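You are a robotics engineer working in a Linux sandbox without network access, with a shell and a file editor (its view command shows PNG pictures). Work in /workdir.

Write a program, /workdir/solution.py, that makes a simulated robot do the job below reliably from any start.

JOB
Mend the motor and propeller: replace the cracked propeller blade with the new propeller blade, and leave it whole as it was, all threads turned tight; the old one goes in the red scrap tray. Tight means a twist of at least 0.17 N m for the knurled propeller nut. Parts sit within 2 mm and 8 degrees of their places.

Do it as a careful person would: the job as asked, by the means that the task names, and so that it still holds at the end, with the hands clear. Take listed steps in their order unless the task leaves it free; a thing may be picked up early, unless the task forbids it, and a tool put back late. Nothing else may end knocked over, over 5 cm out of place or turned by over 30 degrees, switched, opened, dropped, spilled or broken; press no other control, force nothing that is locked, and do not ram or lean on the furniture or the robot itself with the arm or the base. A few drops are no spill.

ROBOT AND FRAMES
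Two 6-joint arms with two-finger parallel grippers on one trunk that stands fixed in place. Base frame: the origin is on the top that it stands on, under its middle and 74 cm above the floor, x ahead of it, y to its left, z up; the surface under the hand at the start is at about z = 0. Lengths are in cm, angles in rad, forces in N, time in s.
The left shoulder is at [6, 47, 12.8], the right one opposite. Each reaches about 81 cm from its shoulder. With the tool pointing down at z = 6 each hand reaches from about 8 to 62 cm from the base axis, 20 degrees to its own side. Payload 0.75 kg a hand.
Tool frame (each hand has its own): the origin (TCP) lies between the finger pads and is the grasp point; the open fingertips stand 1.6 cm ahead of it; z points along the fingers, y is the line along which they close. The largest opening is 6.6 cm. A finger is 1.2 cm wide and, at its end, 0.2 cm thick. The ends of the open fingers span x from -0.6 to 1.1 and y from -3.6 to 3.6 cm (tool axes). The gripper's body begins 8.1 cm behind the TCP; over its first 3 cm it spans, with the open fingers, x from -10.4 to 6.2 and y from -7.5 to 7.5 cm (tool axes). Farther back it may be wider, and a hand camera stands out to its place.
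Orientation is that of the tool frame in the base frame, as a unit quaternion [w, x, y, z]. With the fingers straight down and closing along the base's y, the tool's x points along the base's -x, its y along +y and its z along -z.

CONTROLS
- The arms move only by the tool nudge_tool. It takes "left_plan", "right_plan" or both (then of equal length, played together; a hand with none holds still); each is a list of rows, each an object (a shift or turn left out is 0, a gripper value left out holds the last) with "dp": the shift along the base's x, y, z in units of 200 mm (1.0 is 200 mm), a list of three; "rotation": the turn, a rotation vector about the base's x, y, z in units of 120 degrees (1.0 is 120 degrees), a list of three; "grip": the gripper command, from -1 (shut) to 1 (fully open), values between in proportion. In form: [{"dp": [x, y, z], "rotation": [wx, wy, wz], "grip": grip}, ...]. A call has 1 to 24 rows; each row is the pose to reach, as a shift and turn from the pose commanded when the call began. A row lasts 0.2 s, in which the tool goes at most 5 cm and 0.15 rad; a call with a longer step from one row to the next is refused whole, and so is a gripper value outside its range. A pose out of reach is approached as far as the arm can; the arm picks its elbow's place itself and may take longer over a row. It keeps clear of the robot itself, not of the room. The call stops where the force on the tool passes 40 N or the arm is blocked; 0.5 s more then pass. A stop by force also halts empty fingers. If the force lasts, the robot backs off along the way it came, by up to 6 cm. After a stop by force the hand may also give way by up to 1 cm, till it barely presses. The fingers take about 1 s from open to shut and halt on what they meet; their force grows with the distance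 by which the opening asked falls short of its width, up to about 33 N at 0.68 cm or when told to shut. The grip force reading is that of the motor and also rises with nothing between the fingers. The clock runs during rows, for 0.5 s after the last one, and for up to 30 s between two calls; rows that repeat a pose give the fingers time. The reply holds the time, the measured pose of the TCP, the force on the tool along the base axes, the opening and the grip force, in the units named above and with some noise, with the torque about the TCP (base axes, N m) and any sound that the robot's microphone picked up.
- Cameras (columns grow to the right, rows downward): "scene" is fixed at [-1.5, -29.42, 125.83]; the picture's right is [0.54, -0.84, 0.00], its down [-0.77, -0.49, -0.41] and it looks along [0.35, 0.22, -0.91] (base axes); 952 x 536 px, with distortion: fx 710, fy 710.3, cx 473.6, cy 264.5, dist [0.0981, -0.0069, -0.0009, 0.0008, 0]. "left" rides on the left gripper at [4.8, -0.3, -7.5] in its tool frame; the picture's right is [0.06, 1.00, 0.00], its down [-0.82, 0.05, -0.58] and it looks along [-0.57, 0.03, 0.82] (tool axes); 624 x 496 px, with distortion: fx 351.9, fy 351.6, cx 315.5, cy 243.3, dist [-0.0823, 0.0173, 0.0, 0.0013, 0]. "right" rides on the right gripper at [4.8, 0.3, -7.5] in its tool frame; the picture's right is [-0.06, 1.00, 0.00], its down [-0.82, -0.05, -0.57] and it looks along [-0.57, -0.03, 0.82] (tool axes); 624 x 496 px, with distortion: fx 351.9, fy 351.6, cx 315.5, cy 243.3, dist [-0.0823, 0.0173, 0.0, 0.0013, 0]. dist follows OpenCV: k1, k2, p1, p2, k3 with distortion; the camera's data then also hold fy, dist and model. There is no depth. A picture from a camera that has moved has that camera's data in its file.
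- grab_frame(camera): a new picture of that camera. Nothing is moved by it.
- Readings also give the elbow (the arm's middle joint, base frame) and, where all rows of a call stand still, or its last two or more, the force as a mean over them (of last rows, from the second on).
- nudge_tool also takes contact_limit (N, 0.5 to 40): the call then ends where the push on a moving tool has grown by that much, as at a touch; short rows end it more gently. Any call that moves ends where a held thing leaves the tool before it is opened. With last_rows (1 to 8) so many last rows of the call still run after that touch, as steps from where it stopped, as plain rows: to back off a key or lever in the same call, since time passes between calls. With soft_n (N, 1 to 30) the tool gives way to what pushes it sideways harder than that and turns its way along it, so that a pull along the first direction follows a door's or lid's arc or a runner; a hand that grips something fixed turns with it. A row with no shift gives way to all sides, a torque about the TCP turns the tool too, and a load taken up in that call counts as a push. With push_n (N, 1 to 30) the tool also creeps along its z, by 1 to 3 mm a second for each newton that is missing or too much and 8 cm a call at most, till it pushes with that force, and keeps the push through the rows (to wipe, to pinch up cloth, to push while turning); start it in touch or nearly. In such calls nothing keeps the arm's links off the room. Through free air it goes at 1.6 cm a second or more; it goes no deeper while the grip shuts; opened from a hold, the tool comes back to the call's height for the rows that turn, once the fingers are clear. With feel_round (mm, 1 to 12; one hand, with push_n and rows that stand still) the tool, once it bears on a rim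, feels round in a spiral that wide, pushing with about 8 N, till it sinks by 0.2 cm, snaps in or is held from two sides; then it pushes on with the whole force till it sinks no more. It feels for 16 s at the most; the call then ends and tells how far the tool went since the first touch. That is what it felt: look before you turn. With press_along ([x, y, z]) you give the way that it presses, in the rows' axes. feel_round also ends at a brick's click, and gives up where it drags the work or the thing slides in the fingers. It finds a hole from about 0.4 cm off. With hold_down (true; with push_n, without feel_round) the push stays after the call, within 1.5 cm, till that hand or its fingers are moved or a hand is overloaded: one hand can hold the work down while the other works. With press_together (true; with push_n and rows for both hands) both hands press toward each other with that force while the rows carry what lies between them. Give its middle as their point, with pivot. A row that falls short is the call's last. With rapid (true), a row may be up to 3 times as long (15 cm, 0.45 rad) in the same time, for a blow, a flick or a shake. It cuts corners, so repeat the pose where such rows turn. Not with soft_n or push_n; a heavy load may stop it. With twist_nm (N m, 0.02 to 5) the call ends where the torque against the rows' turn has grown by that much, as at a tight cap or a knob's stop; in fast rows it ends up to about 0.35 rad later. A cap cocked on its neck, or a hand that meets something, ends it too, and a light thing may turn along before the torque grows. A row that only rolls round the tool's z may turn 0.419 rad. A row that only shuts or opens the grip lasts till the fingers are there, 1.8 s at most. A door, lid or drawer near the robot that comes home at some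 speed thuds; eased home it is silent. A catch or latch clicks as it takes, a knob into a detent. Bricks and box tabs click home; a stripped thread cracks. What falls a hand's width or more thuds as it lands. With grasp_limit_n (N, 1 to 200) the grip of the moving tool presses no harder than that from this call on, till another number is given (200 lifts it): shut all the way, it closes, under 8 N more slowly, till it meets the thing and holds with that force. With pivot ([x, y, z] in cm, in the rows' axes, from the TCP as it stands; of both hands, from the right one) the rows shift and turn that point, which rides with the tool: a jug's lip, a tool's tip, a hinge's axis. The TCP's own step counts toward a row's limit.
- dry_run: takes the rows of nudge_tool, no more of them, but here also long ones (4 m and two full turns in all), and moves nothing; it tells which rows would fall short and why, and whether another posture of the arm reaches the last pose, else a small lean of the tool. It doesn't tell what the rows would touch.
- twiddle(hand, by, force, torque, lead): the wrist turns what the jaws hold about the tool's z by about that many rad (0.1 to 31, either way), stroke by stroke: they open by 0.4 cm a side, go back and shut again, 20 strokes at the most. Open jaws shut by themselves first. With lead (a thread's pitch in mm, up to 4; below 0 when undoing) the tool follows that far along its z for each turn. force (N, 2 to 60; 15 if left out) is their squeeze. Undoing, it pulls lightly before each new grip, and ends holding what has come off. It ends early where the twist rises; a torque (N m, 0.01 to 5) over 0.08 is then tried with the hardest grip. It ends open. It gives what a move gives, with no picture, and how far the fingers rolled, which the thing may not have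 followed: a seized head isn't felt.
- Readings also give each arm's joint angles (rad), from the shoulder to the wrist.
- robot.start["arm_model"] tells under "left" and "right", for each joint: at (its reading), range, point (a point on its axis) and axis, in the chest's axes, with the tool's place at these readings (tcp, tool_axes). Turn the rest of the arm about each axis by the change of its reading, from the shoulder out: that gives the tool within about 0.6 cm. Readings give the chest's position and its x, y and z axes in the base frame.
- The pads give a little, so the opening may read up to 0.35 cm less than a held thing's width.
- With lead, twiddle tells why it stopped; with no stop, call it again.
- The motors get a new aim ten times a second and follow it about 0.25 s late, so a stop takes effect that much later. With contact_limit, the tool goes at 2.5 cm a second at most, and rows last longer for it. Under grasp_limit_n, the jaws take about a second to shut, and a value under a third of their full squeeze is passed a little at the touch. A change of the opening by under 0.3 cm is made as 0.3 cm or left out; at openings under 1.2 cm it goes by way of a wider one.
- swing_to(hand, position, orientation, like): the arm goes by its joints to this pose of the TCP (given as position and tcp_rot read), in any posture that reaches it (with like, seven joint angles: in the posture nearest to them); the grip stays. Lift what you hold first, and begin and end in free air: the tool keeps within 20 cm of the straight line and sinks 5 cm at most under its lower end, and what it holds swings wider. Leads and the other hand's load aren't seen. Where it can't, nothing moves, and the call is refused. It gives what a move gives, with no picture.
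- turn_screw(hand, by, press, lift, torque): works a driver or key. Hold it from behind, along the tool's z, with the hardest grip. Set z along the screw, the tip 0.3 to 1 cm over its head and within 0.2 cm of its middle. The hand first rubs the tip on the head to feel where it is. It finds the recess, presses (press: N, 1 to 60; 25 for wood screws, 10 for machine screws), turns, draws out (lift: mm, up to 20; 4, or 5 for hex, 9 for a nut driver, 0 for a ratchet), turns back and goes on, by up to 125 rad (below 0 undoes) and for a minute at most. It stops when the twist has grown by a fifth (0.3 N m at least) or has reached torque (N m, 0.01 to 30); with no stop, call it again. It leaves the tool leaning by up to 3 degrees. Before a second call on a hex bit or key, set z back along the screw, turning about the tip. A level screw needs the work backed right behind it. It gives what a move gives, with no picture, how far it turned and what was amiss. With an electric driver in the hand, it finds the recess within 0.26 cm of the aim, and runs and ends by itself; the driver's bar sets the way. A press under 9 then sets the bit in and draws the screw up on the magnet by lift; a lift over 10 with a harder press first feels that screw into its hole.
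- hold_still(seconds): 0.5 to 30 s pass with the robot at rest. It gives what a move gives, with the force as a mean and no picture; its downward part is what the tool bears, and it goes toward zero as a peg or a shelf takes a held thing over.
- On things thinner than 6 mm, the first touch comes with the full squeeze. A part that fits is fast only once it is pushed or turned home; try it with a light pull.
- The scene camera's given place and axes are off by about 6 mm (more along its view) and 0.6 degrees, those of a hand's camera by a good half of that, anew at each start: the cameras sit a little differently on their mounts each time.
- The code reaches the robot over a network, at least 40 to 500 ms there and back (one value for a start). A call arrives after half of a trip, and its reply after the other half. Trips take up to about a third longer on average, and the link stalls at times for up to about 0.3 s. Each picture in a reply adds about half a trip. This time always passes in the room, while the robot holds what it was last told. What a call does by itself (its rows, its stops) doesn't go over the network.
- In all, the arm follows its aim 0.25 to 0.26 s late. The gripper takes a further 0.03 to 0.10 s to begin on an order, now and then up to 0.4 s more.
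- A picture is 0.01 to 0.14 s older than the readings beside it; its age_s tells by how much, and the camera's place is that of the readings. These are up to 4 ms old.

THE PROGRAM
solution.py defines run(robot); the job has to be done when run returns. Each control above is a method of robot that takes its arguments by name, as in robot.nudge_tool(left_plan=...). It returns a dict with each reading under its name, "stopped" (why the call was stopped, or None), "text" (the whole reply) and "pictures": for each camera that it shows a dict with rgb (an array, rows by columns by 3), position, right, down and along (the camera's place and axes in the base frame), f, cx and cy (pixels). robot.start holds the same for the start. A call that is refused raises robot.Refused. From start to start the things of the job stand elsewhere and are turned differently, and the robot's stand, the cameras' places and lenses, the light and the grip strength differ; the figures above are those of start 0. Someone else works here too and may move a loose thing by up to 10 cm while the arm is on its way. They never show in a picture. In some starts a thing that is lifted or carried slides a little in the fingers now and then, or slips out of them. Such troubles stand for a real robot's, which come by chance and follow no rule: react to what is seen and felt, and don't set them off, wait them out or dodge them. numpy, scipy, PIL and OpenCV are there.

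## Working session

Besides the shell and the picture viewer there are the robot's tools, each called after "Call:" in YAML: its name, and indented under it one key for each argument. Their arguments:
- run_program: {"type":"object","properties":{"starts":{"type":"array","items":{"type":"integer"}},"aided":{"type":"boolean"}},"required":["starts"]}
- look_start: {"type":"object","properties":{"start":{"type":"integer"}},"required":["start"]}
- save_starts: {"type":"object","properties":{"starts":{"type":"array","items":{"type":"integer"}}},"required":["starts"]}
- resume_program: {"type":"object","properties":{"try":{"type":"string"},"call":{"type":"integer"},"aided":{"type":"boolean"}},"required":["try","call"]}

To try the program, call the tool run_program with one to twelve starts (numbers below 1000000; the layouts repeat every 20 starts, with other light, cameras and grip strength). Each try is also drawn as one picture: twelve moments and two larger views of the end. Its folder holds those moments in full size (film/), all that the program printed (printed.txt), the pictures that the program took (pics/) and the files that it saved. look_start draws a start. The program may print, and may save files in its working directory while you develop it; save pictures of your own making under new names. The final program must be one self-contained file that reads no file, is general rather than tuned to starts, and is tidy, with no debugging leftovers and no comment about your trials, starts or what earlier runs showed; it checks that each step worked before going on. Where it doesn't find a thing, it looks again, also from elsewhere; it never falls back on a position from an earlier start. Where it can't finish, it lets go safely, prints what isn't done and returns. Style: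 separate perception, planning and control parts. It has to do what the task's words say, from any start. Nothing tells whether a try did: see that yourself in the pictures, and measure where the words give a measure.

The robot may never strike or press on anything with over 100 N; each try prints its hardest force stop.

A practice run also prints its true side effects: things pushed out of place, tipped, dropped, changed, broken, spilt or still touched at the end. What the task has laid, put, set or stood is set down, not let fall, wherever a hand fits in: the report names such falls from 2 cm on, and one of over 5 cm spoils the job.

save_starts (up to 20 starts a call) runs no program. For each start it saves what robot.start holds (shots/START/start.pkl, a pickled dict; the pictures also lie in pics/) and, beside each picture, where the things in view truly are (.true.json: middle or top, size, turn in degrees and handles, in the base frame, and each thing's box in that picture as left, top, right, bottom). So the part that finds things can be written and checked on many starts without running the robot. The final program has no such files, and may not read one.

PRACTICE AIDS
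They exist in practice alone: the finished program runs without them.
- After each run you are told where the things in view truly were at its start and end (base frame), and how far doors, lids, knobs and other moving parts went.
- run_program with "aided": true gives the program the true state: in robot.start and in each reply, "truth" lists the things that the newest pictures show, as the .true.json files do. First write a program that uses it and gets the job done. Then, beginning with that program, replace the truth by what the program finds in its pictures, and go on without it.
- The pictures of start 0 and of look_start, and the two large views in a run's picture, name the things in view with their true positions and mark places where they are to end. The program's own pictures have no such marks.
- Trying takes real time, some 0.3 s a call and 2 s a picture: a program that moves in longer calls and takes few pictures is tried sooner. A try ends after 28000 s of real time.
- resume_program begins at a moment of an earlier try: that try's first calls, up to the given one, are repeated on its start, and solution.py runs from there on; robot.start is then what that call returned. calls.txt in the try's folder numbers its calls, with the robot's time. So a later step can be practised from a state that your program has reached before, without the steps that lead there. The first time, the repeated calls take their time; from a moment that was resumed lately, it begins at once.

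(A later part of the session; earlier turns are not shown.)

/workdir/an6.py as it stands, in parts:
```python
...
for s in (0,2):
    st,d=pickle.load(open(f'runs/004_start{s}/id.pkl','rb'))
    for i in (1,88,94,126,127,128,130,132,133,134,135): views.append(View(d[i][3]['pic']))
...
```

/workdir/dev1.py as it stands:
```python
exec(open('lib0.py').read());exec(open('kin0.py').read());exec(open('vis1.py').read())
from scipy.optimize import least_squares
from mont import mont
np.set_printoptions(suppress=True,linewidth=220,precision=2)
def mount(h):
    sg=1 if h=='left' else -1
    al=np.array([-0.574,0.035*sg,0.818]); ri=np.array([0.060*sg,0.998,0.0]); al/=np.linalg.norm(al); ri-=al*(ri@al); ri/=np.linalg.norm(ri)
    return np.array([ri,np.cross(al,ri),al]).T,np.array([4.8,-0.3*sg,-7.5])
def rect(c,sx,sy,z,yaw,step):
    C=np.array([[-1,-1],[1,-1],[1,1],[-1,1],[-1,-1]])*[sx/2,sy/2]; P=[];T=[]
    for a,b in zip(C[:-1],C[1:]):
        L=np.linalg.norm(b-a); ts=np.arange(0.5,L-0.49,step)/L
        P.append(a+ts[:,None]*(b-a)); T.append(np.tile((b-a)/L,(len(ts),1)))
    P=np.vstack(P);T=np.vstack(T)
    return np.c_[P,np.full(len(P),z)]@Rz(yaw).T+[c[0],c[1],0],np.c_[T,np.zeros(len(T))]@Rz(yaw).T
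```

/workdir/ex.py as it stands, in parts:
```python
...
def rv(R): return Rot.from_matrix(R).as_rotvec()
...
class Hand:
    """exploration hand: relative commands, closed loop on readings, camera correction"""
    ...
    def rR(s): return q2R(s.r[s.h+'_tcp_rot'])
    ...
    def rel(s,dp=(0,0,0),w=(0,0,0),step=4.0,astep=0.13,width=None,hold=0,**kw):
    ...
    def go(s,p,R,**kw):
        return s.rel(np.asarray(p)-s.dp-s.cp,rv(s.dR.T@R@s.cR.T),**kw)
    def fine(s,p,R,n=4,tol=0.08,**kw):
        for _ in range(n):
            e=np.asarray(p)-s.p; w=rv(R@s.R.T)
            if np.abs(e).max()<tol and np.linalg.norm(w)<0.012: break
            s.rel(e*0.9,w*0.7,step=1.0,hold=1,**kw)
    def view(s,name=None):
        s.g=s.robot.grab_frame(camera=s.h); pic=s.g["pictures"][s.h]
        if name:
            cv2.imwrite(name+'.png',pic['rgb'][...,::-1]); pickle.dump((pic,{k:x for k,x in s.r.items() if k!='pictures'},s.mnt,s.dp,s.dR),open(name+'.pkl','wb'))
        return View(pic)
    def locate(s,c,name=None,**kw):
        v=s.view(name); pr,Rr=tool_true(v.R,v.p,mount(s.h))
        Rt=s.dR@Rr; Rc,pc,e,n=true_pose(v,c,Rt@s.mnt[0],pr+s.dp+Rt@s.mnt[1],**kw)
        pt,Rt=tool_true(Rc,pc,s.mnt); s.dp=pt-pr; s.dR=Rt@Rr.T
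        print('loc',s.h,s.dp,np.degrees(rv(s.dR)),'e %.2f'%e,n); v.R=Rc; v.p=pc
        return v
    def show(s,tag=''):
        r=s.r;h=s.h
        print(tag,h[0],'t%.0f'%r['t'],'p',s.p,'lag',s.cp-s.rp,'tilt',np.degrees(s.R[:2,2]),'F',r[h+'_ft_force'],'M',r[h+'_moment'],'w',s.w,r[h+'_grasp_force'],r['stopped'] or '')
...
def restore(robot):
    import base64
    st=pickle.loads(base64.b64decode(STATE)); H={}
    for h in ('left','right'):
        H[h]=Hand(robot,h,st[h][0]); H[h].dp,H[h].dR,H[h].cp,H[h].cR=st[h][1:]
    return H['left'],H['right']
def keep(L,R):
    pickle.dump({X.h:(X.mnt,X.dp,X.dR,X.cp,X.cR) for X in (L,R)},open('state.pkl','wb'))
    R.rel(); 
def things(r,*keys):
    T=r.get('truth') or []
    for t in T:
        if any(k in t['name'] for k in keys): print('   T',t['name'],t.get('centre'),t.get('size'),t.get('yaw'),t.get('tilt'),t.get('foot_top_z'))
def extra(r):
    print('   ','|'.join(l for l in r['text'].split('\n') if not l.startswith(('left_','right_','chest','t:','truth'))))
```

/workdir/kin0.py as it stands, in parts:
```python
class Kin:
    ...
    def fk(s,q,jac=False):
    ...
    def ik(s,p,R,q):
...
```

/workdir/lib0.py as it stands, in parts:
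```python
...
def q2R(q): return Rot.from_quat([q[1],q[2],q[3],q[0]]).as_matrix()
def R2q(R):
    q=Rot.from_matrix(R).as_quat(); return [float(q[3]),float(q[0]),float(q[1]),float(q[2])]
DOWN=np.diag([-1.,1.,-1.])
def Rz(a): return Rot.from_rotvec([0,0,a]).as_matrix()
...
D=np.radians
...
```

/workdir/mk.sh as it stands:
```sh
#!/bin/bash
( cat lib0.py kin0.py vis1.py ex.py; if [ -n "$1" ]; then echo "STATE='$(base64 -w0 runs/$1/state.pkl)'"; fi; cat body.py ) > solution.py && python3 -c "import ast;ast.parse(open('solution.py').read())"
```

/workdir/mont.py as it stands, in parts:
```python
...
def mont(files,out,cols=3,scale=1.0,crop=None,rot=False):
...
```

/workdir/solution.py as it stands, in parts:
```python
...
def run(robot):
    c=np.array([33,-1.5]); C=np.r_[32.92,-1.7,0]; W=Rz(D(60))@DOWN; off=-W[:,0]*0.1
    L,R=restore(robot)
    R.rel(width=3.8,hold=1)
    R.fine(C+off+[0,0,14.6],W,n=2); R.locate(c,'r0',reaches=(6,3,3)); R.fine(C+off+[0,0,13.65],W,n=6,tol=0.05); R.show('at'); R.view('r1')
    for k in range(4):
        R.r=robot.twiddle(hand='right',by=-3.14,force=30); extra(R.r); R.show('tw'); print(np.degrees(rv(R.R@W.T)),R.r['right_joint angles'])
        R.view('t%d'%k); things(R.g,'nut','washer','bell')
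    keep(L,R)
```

```bash
cd /workdir && ls runs/010_start0/film; tail -2 runs/010_start0/calls.txt; head -95 runs/010_start0/calls.txt | tail -12; python3 mont.py runs/010_start0/{r1,t0,t2}.png -r -c 3 -o tmp/m.png
```

```text
00_45s.png
01_50s.png
02_56s.png
03_62s.png
04_68s.png
05_74s.png
06_84s.png
07_134s.png
08_194s.png
09_240s.png
10_257s.png
11_258s.png
99 257.2 s grab_frame
100 258.1 s nudge_tool
84 78.9 s nudge_tool
85 80.2 s nudge_tool
86 81.4 s nudge_tool
87 82.3 s nudge_tool
88 82.4 s grab_frame
89 83.5 s nudge_tool
90 84.4 s nudge_tool
91 84.5 s grab_frame
92 133.8 s twiddle
93 133.8 s grab_frame
94 193.8 s twiddle
95 193.8 s grab_frame
```

View /workdir/runs/010_start0/film.png

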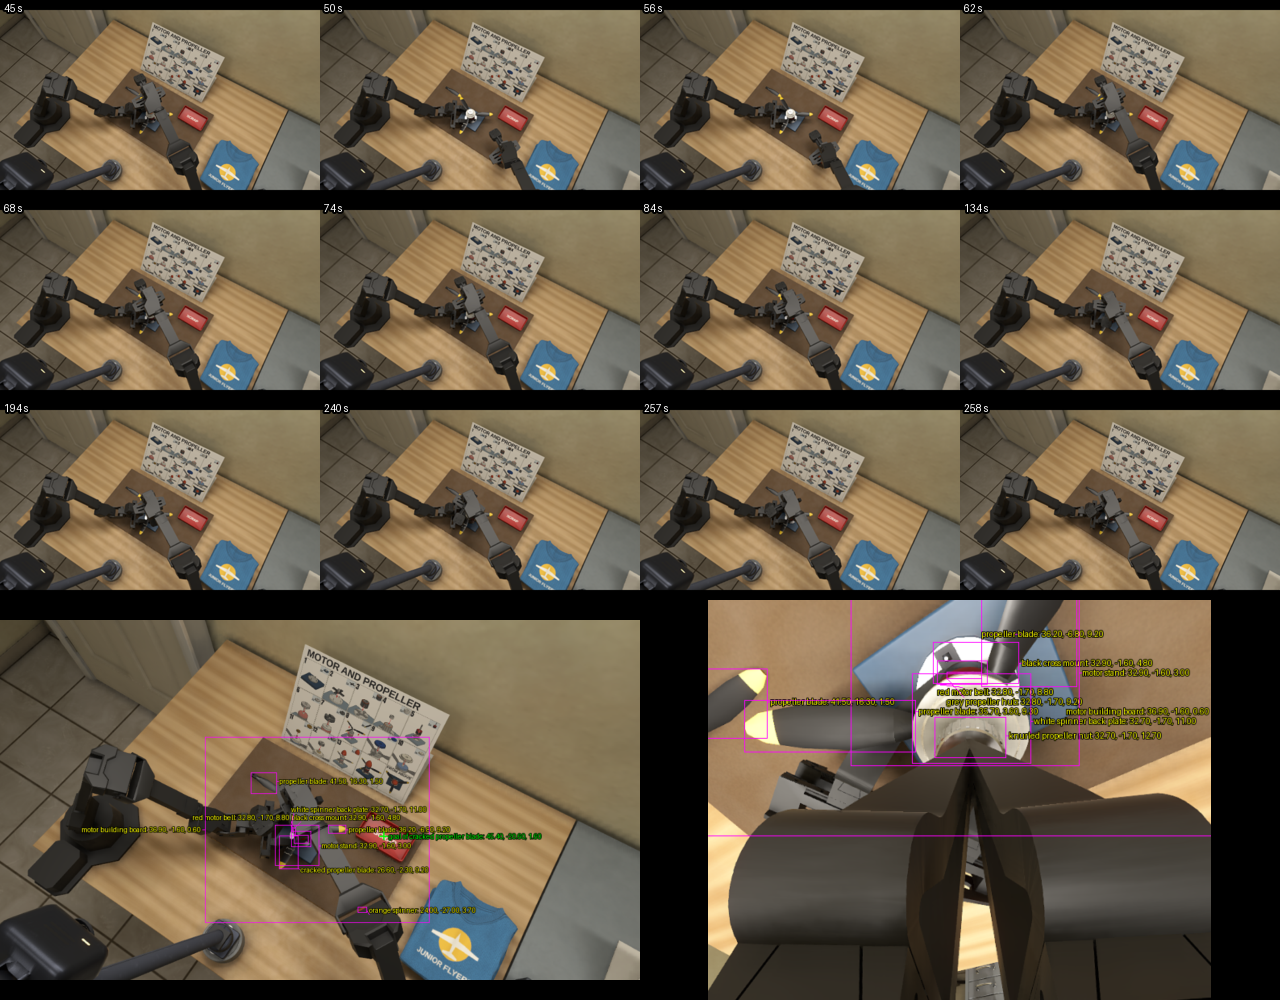

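View /workdir/tmp/m.png

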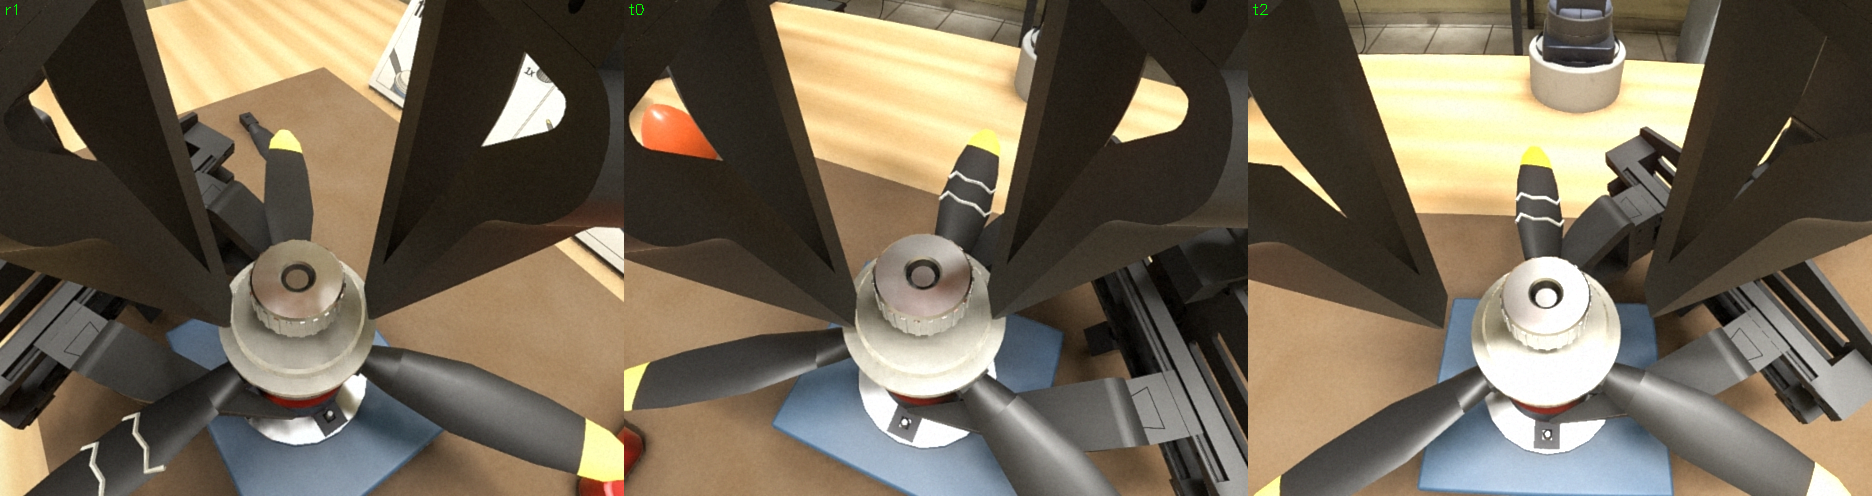

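```bash
cd /workdir && cat > body.py <<'E'
def run(robot):
    c=np.array([33,-1.5]); C=np.r_[32.92,-1.7,0]; W=Rz(D(60))@DOWN; off=-W[:,0]*0.0
    L,R=restore(robot)
    R.rel(width=3.8,hold=1)
    R.fine(C+off+[0,0,14.6],W,n=2); R.locate(c,'r0',reaches=(6,3,3)); R.fine(C+off+[0,0,13.7],W,n=6,tol=0.05); R.show('at')
    R.rel(w=R.rR[:,2]*2.6,astep=0.4); R.show('back')
    z=13.7
    for k in range(6):
        R.fine(C+[0,0,z],Rz(-2.6)@W,n=3); R.show('pre')
        R.rel(width=0,hold=0); 
        R.rel(w=-R.rR[:,2]*5.2,astep=0.4); R.show('tw'); R.view('t%d'%k); things(R.g,'nut')
        R.rel(width=3.8); R.rel(w=R.rR[:,2]*5.2,astep=0.4)
        z+=0.12
    keep(L,R)
E
./mk.sh 009_start0
```

```text
(no output)
```

Call:
resume_program:
  try: "009_start0"
  call: 84
  aided: true

```text
start 0: the program ran to its end; ended at 158 s after 57 calls; force stops 0; side effects: motor bell is still touched; prop blade old is still touched; picture: runs/011_start0/film.png
truly, at the start (base frame, cm): black cross mount middle [33.0, -1.5, 4.8], turned -90.0 degrees; red motor bell middle [33.0, -1.5, 8.8], turned -90.0 degrees; silver drive collar middle [33.0, -1.5, 8.2], turned -90.0 degrees; grey propeller hub middle [33.0, -1.5, 9.2], turned 180.0 degrees; propeller blade middle [41.5, 16.4, 1.5], turned -90.0 degrees; propeller blade middle [36.1, -6.8, 9.3], turned -60.0 degrees; propeller blade middle [36.1, 3.8, 9.3], turned 60.0 degrees; blue hub plate middle [33.0, -1.5, 10.1], turned -90.0 degrees; white spinner back plate middle [33.0, -1.5, 10.9], turned -90.0 degrees; orange spinner middle [33.0, -1.5, 13.3], turned -90.0 degrees; cracked propeller blade middle [26.9, -1.5, 9.3], turned -180.0 degrees; red scrap tray top [45.5, -20.5, 1.6], turned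 90.0 degrees; motor stand middle [33.0, -1.5, 3.0], turned -90.0 degrees; red scrap tray middle [45.5, -20.5, 2.3], turned -90.0 degrees; motor building board middle [37.0, -1.5, 0.6], turned -90.0 degrees; blue club t-shirt middle [30.0, -48.2, 5.3], its own corners (two of the hem, then the upper outer ends) [[42.1, -46.1, 5.5], [41.7, -52.6, 5.0], [33.0, -55.3, 5.1], [33.5, -41.0, 5.3]], the middle of its top edge [42.6, -48.2, 4.9], 27% lying open
truly, at the end (base frame, cm): black cross mount middle [32.9, -1.6, 4.8], turned -90.0 degrees; copper wound stator middle [32.9, -1.6, 5.6], turned -96.0 degrees; red motor bell middle [32.8, -1.8, 9.1], turned -92.0 degrees; silver drive collar middle [32.8, -1.8, 8.5], turned -92.0 degrees; grey propeller hub middle [32.8, -1.8, 9.5], turned -179.0 degrees; propeller blade middle [41.5, 16.3, 1.5], turned -91.0 degrees; propeller blade middle [36.0, -7.1, 9.3], turned -59.0 degrees; propeller blade middle [36.0, 3.4, 9.6], turned 59.0 degrees; blue hub plate middle [32.9, -1.8, 10.5], turned -92.0 degrees; white spinner back plate middle [32.9, -1.8, 11.3], turned -92.0 degrees; brass washer middle [32.9, -1.9, 12.1], turned -92.0 degrees; knurled propeller nut middle [32.9, -1.9, 13.5], turned -76.0 degrees; orange spinner middle [24.0, -27.0, 3.7], turned -85.0 degrees; cracked propeller blade middle [26.7, -2.1, 9.6], turned -177.0 degrees; red scrap tray top [45.5, -20.5, 1.6], turned 90.0 degrees; motor stand middle [32.9, -1.6, 3.0], turned -90.0 degrees
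loc right [ 0.03  0.7  -0.49] [-1.73 -3.62 -1.11] e 0.15 102
at r t87 p [32.92 -1.75 13.65] lag [-0.04  0.05  1.87] tilt [-0.02  0.01] F [2.8, 4.1, -1.0] M [0.13, -0.06, 0.02] w 3.79 0.0 
back r t89 p [32.68 -1.81 15.51] lag [0.2  0.11 0.01] tilt [-0.68 -3.49] F [-5.5, -9.2, -3.2] M [0.11, -0.05, -0.02] w 3.79 0.0 
pre r t92 p [32.98 -1.74 13.45] lag [ 0.23 -0.09  1.8 ] tilt [-0.29 -0.46] F [7.1, 11.0, 1.6] M [-0.14, 0.03, -0.01] w 3.79 0.1 
tw r t96 p [32.99 -1.77 13.9 ] lag [ 0.22 -0.06  1.35] tilt [ 1.17 -2.93] F [5.5, 9.9, 2.8] M [-0.12, 0.07, -0.05] w 2.4 32.5 
   T knurled propeller nut [33.2, -1.9, 12.9] [2.5, 2.5, 1.1] -141.0 3 [12.2, 13.5]
pre r t104 p [32.87 -1.68 13.8 ] lag [-0.13  0.08  1.69] tilt [ 0.12 -0.05] F [7.3, 10.6, 1.4] M [-0.15, 0.07, 0.02] w 3.79 0.1 
tw r t108 p [33.05 -1.55 14.22] lag [-0.31 -0.05  1.27] tilt [ 1.88 -1.94] F [7.8, 11.4, 4.4] M [-0.12, -0.03, -0.07] w 2.34 32.2 
   T knurled propeller nut [32.9, -1.8, 13.0] [2.5, 2.5, 1.1] 163.0 1 [12.4, 13.6]
pre r t114 p [33.   -1.72 13.94] lag [ 0.08 -0.09  1.7 ] tilt [-0.04 -0.21] F [6.4, 11.9, 2.5] M [-0.12, 0.02, 0.04] w 3.84 0.0 
tw r t118 p [33.1  -1.76 14.37] lag [-0.02 -0.05  1.27] tilt [ 1.57 -2.12] F [5.5, 9.5, 4.7] M [-0.02, -0.02, -0.02] w 2.35 33.0 
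   T knurled propeller nut [33.0, -2.0, 13.1] [2.5, 2.5, 1.1] 103.0 3 [12.5, 13.8]
pre r t125 p [32.94 -1.66 14.06] lag [ 0.02 -0.1   1.72] tilt [ 0.12 -0.22] F [6.5, 11.8, 2.2] M [-0.11, 0.03, -0.02] w 3.85 0.1 
tw r t129 p [33.14 -1.61 14.42] lag [-0.18 -0.15  1.36] tilt [ 1.66 -2.  ] F [7.0, 10.7, 0.7] M [0.11, 0.01, -0.03] w 2.35 32.6 
   T knurled propeller nut [32.9, -1.9, 13.3] [2.5, 2.5, 1.1] 44.0 2 [12.7, 13.9]
pre r t136 p [32.87 -1.63 14.16] lag [ 0.19 -0.12  1.69] tilt [-0.04  0.11] F [7.2, 11.1, 2.6] M [-0.15, 0.03, 0.01] w 3.75 0.0 
tw r t141 p [33.1  -1.65 14.52] lag [-0.04 -0.1   1.33] tilt [ 1.46 -1.69] F [4.0, 7.1, -2.5] M [0.23, -0.03, -0.05] w 2.35 32.8 
   T knurled propeller nut [32.9, -1.9, 13.4] [2.5, 2.5, 1.1] -16.0 2 [12.8, 14.0]
pre r t148 p [33.05 -1.76 14.22] lag [-0.21  0.07  1.85] tilt [ 0.21 -0.13] F [6.2, 8.4, 0.6] M [-0.06, 0.02, 0.01] w 3.85 0.1 
tw r t152 p [32.97 -1.67 14.73] lag [-0.13 -0.02  1.34] tilt [ 1.79 -2.08] F [7.9, 11.6, 4.3] M [0.02, 0.01, 0.0] w 2.35 33.2 
   T knurled propeller nut [32.9, -1.9, 13.6] [2.5, 2.5, 1.1] -76.0 2 [13.0, 14.2]
```

```bash
cd /workdir && cat > an7.py <<'E'
exec(open('dev1.py').read())
import matplotlib; matplotlib.use('Agg'); import matplotlib.pyplot as plt
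fig,ax=plt.subplots(4,6,figsize=(19,11))
for si,s in enumerate((0,2)):
    st,d=pickle.load(open(f'runs/004_start{s}/id.pkl','rb'))
    K=Kin(st,'right'); L=[];U=[];Q=[];PC=[]
    for h,cp,cR,r in d:
        if h!='right': continue
        q=np.array(r['right_joint angles'])[K.idx]
        p,R,J=K.fk(q,True)
        pr=np.array(r['right_position']); Rr=q2R(r['right_tcp_rot'])
        qc=K.ik(cp,cR,q); qq=K.ik(pr,Rr,q)
        W=np.r_[np.array(r['right_ft_force'])/100,r['right_moment']]
        L.append((qc-qq)*1000);U.append(J.T@W);Q.append(qq*1000)
    L,U,Q=map(np.array,(L,U,Q)); dQ=np.diff(Q,axis=0,prepend=Q[:1])
    for j in range(6):
        m=np.arange(len(L))<120
        ax[2*si,j].scatter(L[m,j],U[m,j],c=np.sign(dQ[m,j])*(abs(dQ[m,j])>1),cmap='coolwarm',s=12); ax[2*si,j].set_title('joint %d u vs lag'%j)
        ax[2*si+1,j].scatter(np.clip(dQ[m,j],-25,25),L[m,j],s=10); ax[2*si+1,j].set_title('lag vs dq'); ax[2*si+1,j].grid()
        a=np.polyfit(L[m,j],U[m,j],1); print(s,j,'kp',-a[0]*1000,'sag',-a[1]/a[0],'res',np.std(U[m,j]-np.polyval(a,L[m,j])))
    print(K.range.T)
plt.tight_layout();plt.savefig('tmp/m.png',dpi=90)
E
python3 an7.py
```

```text
Traceback (most recent call last):
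  File "/workdir/an7.py", line 2, in <module>
    import matplotlib; matplotlib.use('Agg'); import matplotlib.pyplot as plt
    ^^^^^^^^^^^^^^^^^
ModuleNotFoundError: No module named 'matplotlib'
```

View /workdir/tmp/m.png

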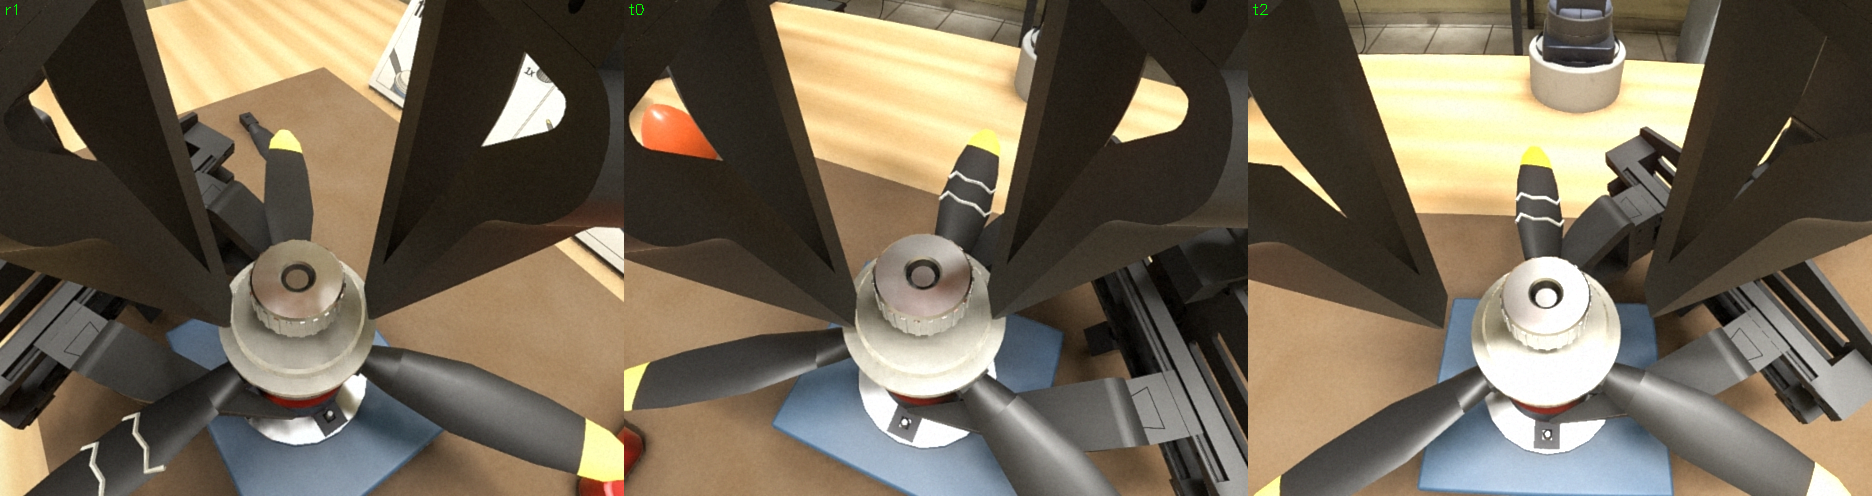

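```bash
cd /workdir && cat > plot.py <<'E'
import cv2,numpy as np
COL=[(200,60,0),(0,0,220),(0,150,0),(150,0,150),(0,140,220),(90,90,90)]
def plot(series,title='',w=310,h=240,line=False):
    im=np.full((h,w,3),255,np.uint8)
    X=np.concatenate([np.asarray(s[0],float) for s in series]);Y=np.concatenate([np.asarray(s[1],float) for s in series])
    x0,x1,y0,y1=X.min(),X.max()+1e-9,Y.min(),Y.max()+1e-9
    f=lambda x,y:(int(35+(x-x0)/(x1-x0)*(w-45)),int(h-18-(y-y0)/(y1-y0)*(h-40)))
    if x0<0<x1: cv2.line(im,f(0,y0),f(0,y1),(200,200,200))
    if y0<0<y1: cv2.line(im,f(x0,0),f(x1,0),(200,200,200))
    for k,s in enumerate(series):
        P=[f(x,y) for x,y in zip(s[0],s[1])]
        for p in P: cv2.circle(im,p,2,COL[k%6],-1)
        if line:
            for a,b in zip(P,P[1:]): cv2.line(im,a,b,COL[k%6])
    T=lambda t,p:cv2.putText(im,t,p,cv2.FONT_HERSHEY_SIMPLEX,0.4,(0,0,0),1)
    T(title,(60,12));T('%.3g'%y1,(0,28));T('%.3g'%y0,(0,h-18));T('%.3g'%x0,(30,h-4));T('%.3g'%x1,(w-40,h-4))
    return im
E
python3 - <<'E'
import re
s=open('/workdir/an7.py').read()
s=s.replace("import matplotlib; matplotlib.use('Agg'); import matplotlib.pyplot as plt\nfig,ax=plt.subplots(4,6,figsize=(19,11))","from plot import plot\nims={}")
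s=re.sub(r"        ax\[2\*si,j\].*\n","        ims[2*si,j]=plot([(L[m&k,j],U[m&k,j]) for k in (dQ[:,j]>1,dQ[:,j]<-1,abs(dQ[:,j])<=1)],'j%d u vs lag'%j)\n",s)
s=re.sub(r"        ax\[2\*si\+1,j\].*\n","        ims[2*si+1,j]=plot([(np.clip(dQ[m,j],-25,25),L[m,j])],'lag vs dq')\n",s)
s=s.replace("plt.tight_layout();plt.savefig('tmp/m.png',dpi=90)","mont([ims[k] for k in sorted(ims)],'tmp/m.png',6)")
open('/workdir/an7.py','w').write(s)
E
python3 an7.py
```

```text
0 0 kp 5.781261245232184 sag 7.450051385643389 res 0.2545876537194482
0 1 kp -33.0657250664188 sag -14.505644484263485 res 0.8308159105815318
0 2 kp 54.74263073408498 sag 1.0636080837625548 res 1.8280395436882038
0 3 kp 8.672465489869142 sag -12.10239319035562 res 0.10618979972818458
0 4 kp -15.450170802170401 sag -11.338730210562359 res 1.4904299125437985
0 5 kp 3.071163094276141 sag 2.7997375774518223 res 0.022066679935253183
[[-3.05 -1.82  0.03 -3.05 -1.83 -3.05]
 [ 3.05  1.22  3.11  3.05  2.2   3.05]]
2 0 kp 45.32972105952882 sag 4.7428527337907775 res 0.2601601855044272
2 1 kp -26.49037454290898 sag -14.102833914939938 res 0.8641949686301312
2 2 kp 109.51700390213891 sag 1.1426666357016597 res 1.5750712283625006
2 3 kp -2.4126239081225336 sag -14.368529598452705 res 0.10393503422557018
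2 4 kp -88.6383012098104 sag -5.986252324654163 res 1.2922310001960955
2 5 kp 1.2820678583978093 sag 5.63526005684135 res 0.023318744916032995
[[-3.05 -1.82  0.03 -3.05 -1.83 -3.05]
 [ 3.05  1.22  3.11  3.05  2.2   3.05]]
```

View /workdir/tmp/m.png

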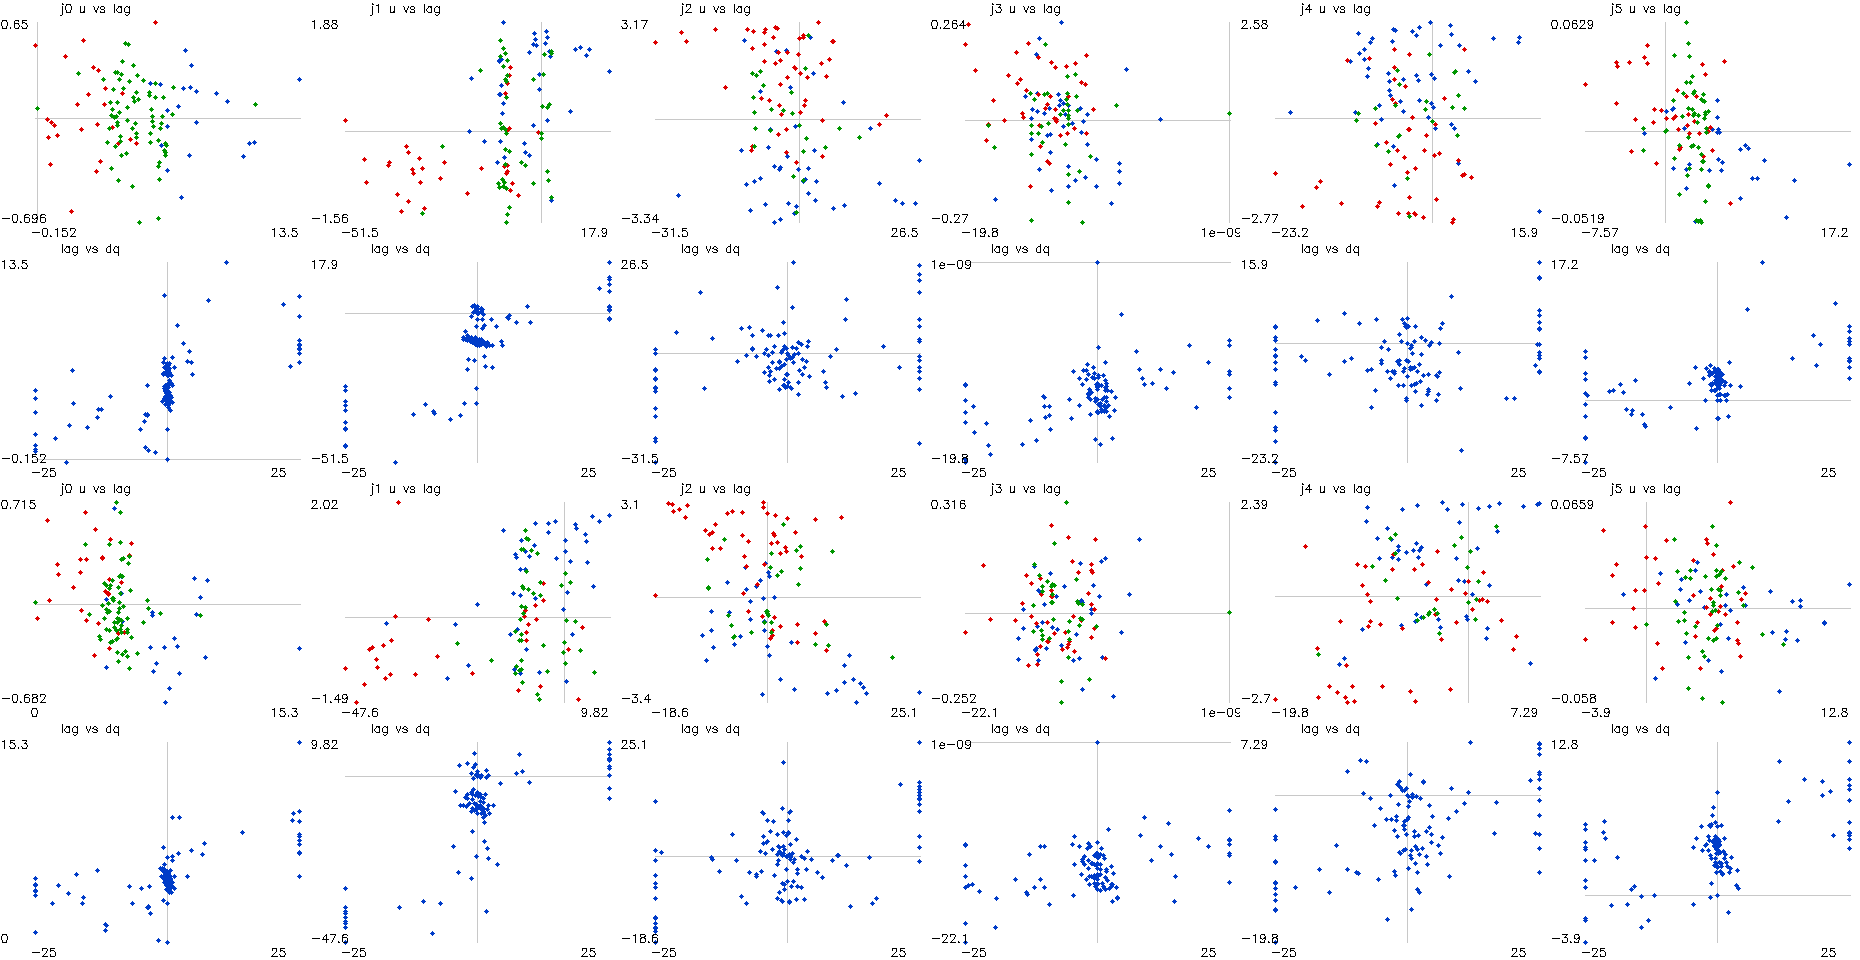

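```bash
cd /workdir && cat > body.py <<'E'
def run(robot):
    L=Hand(robot,'left'); R=Hand(robot,'right'); L.cR=R.cR=DOWN
    L.go([30,34,24],DOWN)
    K=Kin(robot.start,'right'); W=Rz(D(72))@DOWN
    R.go([22,2,20],W)
    r=robot.swing_to(hand='right',position=[22,3,16],orientation=R2q(W)); extra(r); R.r=r; R.cp=np.array([22,3,16.]); R.cR=W; R.show('swing')
    q=lambda:np.array(R.r['right_joint angles'])[K.idx]
    qc=K.ik(R.cp,R.cR,q()); print((qc-q())*1000)
    data=[]
    def step(dq,hold=0):
        nonlocal qc
        qc=qc+dq/1000; p,Rc=K.fk(qc); R.rel(p-R.cp,rv(Rc@R.cR.T),hold=hold)
        data.append((qc.copy(),q(),R.r))
    s=np.array([1,3,-3,2,2,1.])
    for n,sg in ((14,1),(28,-1),(28,1)):
        for _ in range(n): step(s*sg)
        for _ in range(3): step(s*0,hold=3)
    for n,sg in ((8,-1),(8,1)):
        for _ in range(n): step(s*sg*3.5); step(s*0)
    pickle.dump((robot.start,data),open('id.pkl','wb'))
E
./mk.sh
cat > an8.py <<'E'
exec(open('dev1.py').read())
from plot import plot
ims=[]
for f in sys.argv[1:]:
    st,d=pickle.load(open(f'runs/{f}/id.pkl','rb'))
    C=np.array([x[0] for x in d])*1000;Q=np.array([x[1] for x in d])*1000
    t=np.arange(len(C))
    for j in range(6): ims.append(plot([(C[:79,j]-C[0,j],Q[:79,j]-C[0,j])],'j%d q vs cmd'%j,line=True))
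    for j in range(6): ims.append(plot([(t,C[:,j]-Q[:,j])],'lag',line=True))
mont(ims,'tmp/m.png',6)
E
sed -i '1a import sys' an8.py
```

```text
(no output)
```

Call:
run_program:
  starts: [0,2]
  aided: true

```text
start 0: the program ran to its end; ended at 95 s after 114 calls; force stops 0; side effects: none; picture: runs/012_start0/film.png
truly, at the start (base frame, cm): black cross mount middle [33.0, -1.5, 4.8], turned -90.0 degrees; red motor bell middle [33.0, -1.5, 8.8], turned -90.0 degrees; silver drive collar middle [33.0, -1.5, 8.2], turned -90.0 degrees; grey propeller hub middle [33.0, -1.5, 9.2], turned 180.0 degrees; propeller blade middle [41.5, 16.4, 1.5], turned -90.0 degrees; propeller blade middle [36.1, -6.8, 9.3], turned -60.0 degrees; propeller blade middle [36.1, 3.8, 9.3], turned 60.0 degrees; blue hub plate middle [33.0, -1.5, 10.1], turned -90.0 degrees; white spinner back plate middle [33.0, -1.5, 10.9], turned -90.0 degrees; orange spinner middle [33.0, -1.5, 13.3], turned -90.0 degrees; cracked propeller blade middle [26.9, -1.5, 9.3], turned -180.0 degrees; red scrap tray top [45.5, -20.5, 1.6], turned 90.0 degrees; motor stand middle [33.0, -1.5, 3.0], turned -90.0 degrees; red scrap tray middle [45.5, -20.5, 2.3], turned -90.0 degrees; motor building board middle [37.0, -1.5, 0.6], turned -90.0 degrees; blue club t-shirt middle [30.0, -48.2, 5.3], its own corners (two of the hem, then the upper outer ends) [[42.1, -46.1, 5.5], [41.7, -52.6, 5.0], [33.0, -55.3, 5.1], [33.5, -41.0, 5.3]], the middle of its top edge [42.6, -48.2, 4.9], 27% lying open
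truly, at the end (base frame, cm): black cross mount middle [33.0, -1.5, 4.8], turned -90.0 degrees; red motor bell middle [33.0, -1.5, 8.8], turned -90.0 degrees; silver drive collar middle [33.0, -1.5, 8.2], turned -90.0 degrees; grey propeller hub middle [33.0, -1.5, 9.2], turned 180.0 degrees; propeller blade middle [41.5, 16.4, 1.5], turned -90.0 degrees; propeller blade middle [36.1, -6.8, 9.3], turned -60.0 degrees; propeller blade middle [36.1, 3.8, 9.3], turned 60.0 degrees; blue hub plate middle [33.0, -1.5, 10.1], turned -90.0 degrees; white spinner back plate middle [33.0, -1.5, 10.9], turned -90.0 degrees; orange spinner middle [33.0, -1.5, 13.3], turned -90.0 degrees; cracked propeller blade middle [26.9, -1.5, 9.3], turned -180.0 degrees; red scrap tray top [45.5, -20.5, 1.6], turned 90.0 degrees; motor stand middle [33.0, -1.5, 3.0], turned -90.0 degrees; motor building board middle [37.0, -1.5, 0.6], turned -90.0 degrees; red scrap tray middle [45.5, -20.5, 2.3], turned -90.0 degrees
    
swing r t5 p [22.08  2.89 15.68] lag [-0.08  0.11  0.32] tilt [-0.33 -0.52] F [0.6, 1.5, 3.3] M [-0.08, 0.1, 0.01] w 6.6 0.1 
[ 3.17 -4.33 -3.98 -2.02 -3.39  5.72]

start 2: the program ran to its end; ended at 114 s after 114 calls; force stops 0; side effects: none; picture: runs/012_start2/film.png
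truly, at the start (base frame, cm): black cross mount middle [33.0, -1.5, 4.8], turned -90.0 degrees; red motor bell middle [33.0, -1.5, 8.8], turned -90.0 degrees; silver drive collar middle [33.0, -1.5, 8.2], turned -90.0 degrees; grey propeller hub middle [33.0, -1.5, 9.2], turned 180.0 degrees; propeller blade middle [41.5, 16.4, 1.5], turned -90.0 degrees; propeller blade middle [36.1, -6.8, 9.3], turned -60.0 degrees; propeller blade middle [36.1, 3.8, 9.3], turned 60.0 degrees; blue hub plate middle [33.0, -1.5, 10.1], turned -90.0 degrees; white spinner back plate middle [33.0, -1.5, 10.9], turned -90.0 degrees; orange spinner middle [33.0, -1.5, 13.3], turned -90.0 degrees; cracked propeller blade middle [26.9, -1.5, 9.3], turned -180.0 degrees; red scrap tray top [45.5, -20.5, 1.6], turned 90.0 degrees; motor stand middle [33.0, -1.5, 3.0], turned -90.0 degrees; red scrap tray middle [45.5, -20.5, 2.3], turned -90.0 degrees; motor building board middle [37.0, -1.5, 0.6], turned -90.0 degrees; blue club t-shirt middle [30.0, -48.2, 5.3], its own corners (two of the hem, then the upper outer ends) [[42.1, -46.1, 5.5], [41.7, -52.6, 5.0], [33.0, -55.3, 5.1], [33.5, -41.0, 5.3]], the middle of its top edge [42.6, -48.2, 4.9], 27% lying open
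truly, at the end (base frame, cm): black cross mount middle [33.0, -1.5, 4.8], turned -90.0 degrees; red motor bell middle [33.0, -1.5, 8.8], turned -90.0 degrees; silver drive collar middle [33.0, -1.5, 8.2], turned -90.0 degrees; grey propeller hub middle [33.0, -1.5, 9.2], turned 180.0 degrees; propeller blade middle [41.5, 16.4, 1.5], turned -90.0 degrees; propeller blade middle [36.1, -6.8, 9.3], turned -60.0 degrees; propeller blade middle [36.1, 3.8, 9.3], turned 60.0 degrees; blue hub plate middle [33.0, -1.5, 10.1], turned -90.0 degrees; white spinner back plate middle [33.0, -1.5, 10.9], turned -90.0 degrees; orange spinner middle [33.0, -1.5, 13.3], turned -90.0 degrees; cracked propeller blade middle [26.9, -1.5, 9.3], turned -180.0 degrees; red scrap tray top [45.5, -20.5, 1.6], turned 90.0 degrees; motor stand middle [33.0, -1.5, 3.0], turned -90.0 degrees; motor building board middle [37.0, -1.5, 0.6], turned -90.0 degrees; red scrap tray middle [45.5, -20.5, 2.3], turned -90.0 degrees
    
swing r t6 p [22.1   2.92 15.74] lag [-0.1   0.08  0.26] tilt [-0.33 -0.52] F [1.1, 1.6, 2.6] M [-0.15, 0.05, 0.0] w 6.59 0.1 
[ 3.95 -7.47  3.1  -3.02 -7.11  1.56]
```

```bash
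cd /workdir && python3 an8.py 012_start0 012_start2
```

```text
(no output)
```

View /workdir/tmp/m.png

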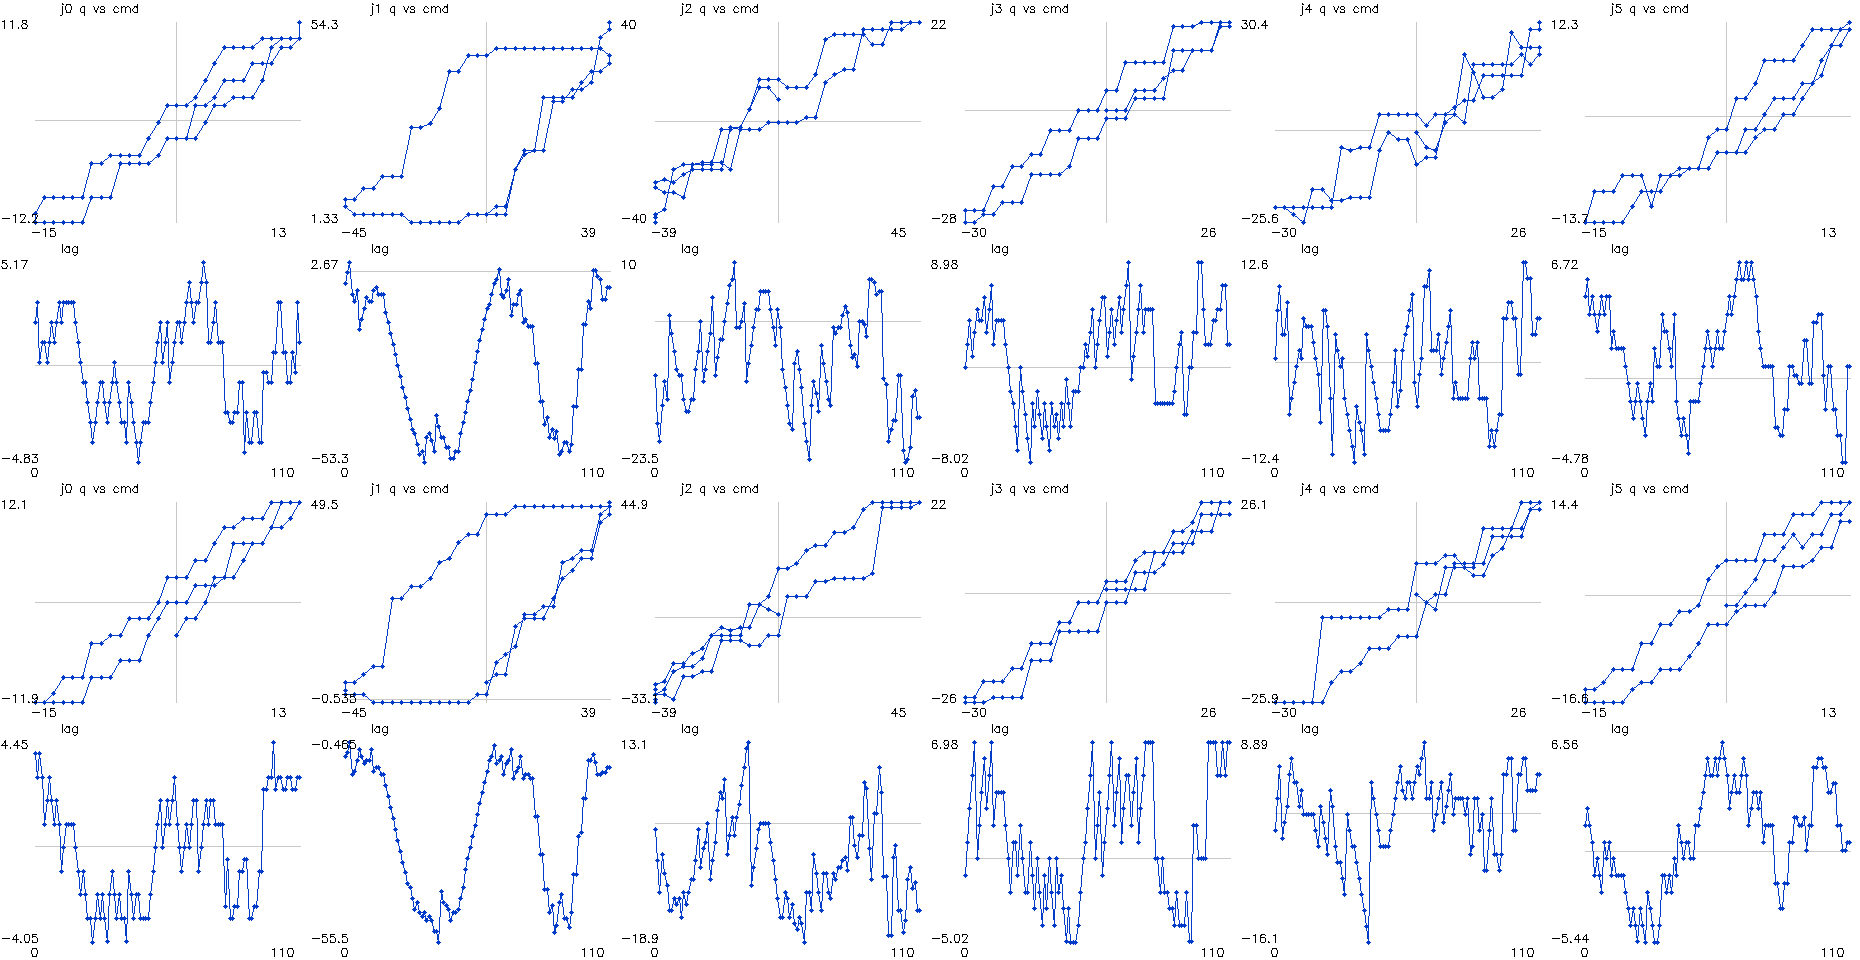

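```bash
cd /workdir && python3 - <<'E'
exec(open('dev1.py').read())
st,d=pickle.load(open('runs/012_start0/id.pkl','rb'))
C=np.array([x[0] for x in d])*1000;Q=np.array([x[1] for x in d])*1000
np.set_printoptions(precision=0)
print(Q[0])
for j in (1,2,4,3):
    print(j,' '.join('%d'%x for x in np.round(np.diff(Q[:,j]))))
for j in (1,2,4):
    print(j,' '.join('%d'%x for x in np.round(Q[:,j]-Q[0,j])))
E
```

```text
[1260.  644.  852.    2. 1660.    0.]
1 0 0 12 5 0 14 0 0 0 4 3 0 2 2 0 0 2 0 0 0 0 0 0 0 0 0 0 0 -2 0 0 -4 0 -10 -4 -1 0 -13 0 0 -3 0 -3 0 0 -2 0 -2 0 0 0 0 0 -2 0 0 0 0 0 2 0 0 2 0 10 4 1 0 13 0 3 0 2 12 2 2 0 0 0 0 0 0 -4 -2 -5 -2 -8 -2 -4 -1 -13 0 -8 -2 0 0 0 0 -2 0 4 2 0 0 12 1 16 0 7 0
2 5 0 -9 -7 0 -17 0 0 0 -2 -3 1 -1 0 -2 0 -2 0 -2 13 1 0 0 -3 16 0 0 3 0 0 0 2 0 14 3 2 0 16 0 0 0 0 3 0 0 0 0 0 0 0 -9 0 4 0 0 0 -2 -14 -5 0 0 3 0 0 -12 -7 -1 0 -14 0 0 0 -2 -16 -2 -1 0 -2 9 1 16 2 10 2 3 0 11 2 1 0 11 2 10 0 4 1 -1 -2 -12 0 -18 0 2 2 -11 -2 -19 -1 -6 0
4 -4 -1 8 2 -2 16 0 0 0 0 3 -3 3 0 0 2 0 0 4 -16 -2 0 7 5 -17 0 0 -3 3 0 0 0 0 -9 0 -1 1 -17 0 0 0 0 0 0 0 0 0 0 -2 -2 9 0 -3 0 1 0 0 13 5 -2 0 -7 2 0 12 2 2 0 7 0 0 0 0 13 0 2 0 0 -7 0 -12 -2 -5 -2 0 0 -7 0 -1 -2 -5 -2 -9 0 -5 0 5 0 9 0 14 0 -7 0 9 0 14 0 5 0
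3 0 0 5 0 0 3 2 0 5 0 0 7 0 0 0 0 0 0 0 -1 0 0 -9 0 0 0 0 -7 0 -5 0 0 -5 0 0 -6 0 -3 0 -5 0 -6 0 0 -3 0 0 0 2 0 3 0 0 7 0 0 0 2 7 0 0 5 0 0 5 0 0 0 12 0 0 0 0 6 0 0 0 0 1 0 -7 0 -7 0 -7 0 -8 -2 -9 -1 0 0 -11 0 4 0 1 0 11 3 7 0 5 0 6 0 5 0 12 0
1 0 0 0 12 17 17 31 31 31 31 35 38 38 40 42 42 42 44 44 44 44 44 44 44 44 44 44 44 44 42 42 42 38 38 28 24 23 23 10 10 10 7 7 4 4 4 2 2 0 0 0 0 0 0 -2 -2 -2 -2 -2 -2 0 0 0 2 2 12 16 17 17 30 30 33 33 35 47 49 51 51 51 51 51 51 51 47 45 40 38 30 28 24 23 10 10 2 0 0 0 0 0 -2 -2 2 4 4 4 16 17 33 33 40 40
2 0 5 5 -4 -11 -11 -28 -28 -28 -28 -30 -33 -32 -33 -33 -35 -35 -37 -37 -39 -26 -25 -25 -25 -28 -12 -12 -12 -9 -9 -9 -9 -7 -7 7 10 12 12 28 28 28 28 28 31 31 31 31 31 31 31 31 22 22 26 26 26 26 24 10 5 5 5 8 8 8 -4 -11 -12 -12 -26 -26 -26 -26 -28 -44 -46 -47 -47 -49 -40 -39 -23 -21 -11 -9 -6 -6 5 7 8 8 19 21 31 31 35 36 35 33 21 21 3 3 5 7 -4 -6 -25 -26 -32 -32
4 0 -4 -5 3 5 3 19 19 19 19 19 22 19 22 22 22 24 24 24 28 12 10 10 17 22 5 5 5 2 5 5 5 5 5 -4 -4 -5 -4 -21 -21 -21 -21 -21 -21 -21 -21 -21 -21 -21 -23 -25 -16 -16 -19 -19 -18 -18 -18 -5 0 -2 -2 -9 -7 -7 5 7 9 9 16 16 16 16 16 29 29 31 31 31 24 24 12 10 5 3 3 3 -4 -4 -5 -7 -12 -14 -23 -23 -28 -28 -23 -23 -14 -14 0 0 -7 -7 2 2 16 16 21 21
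```

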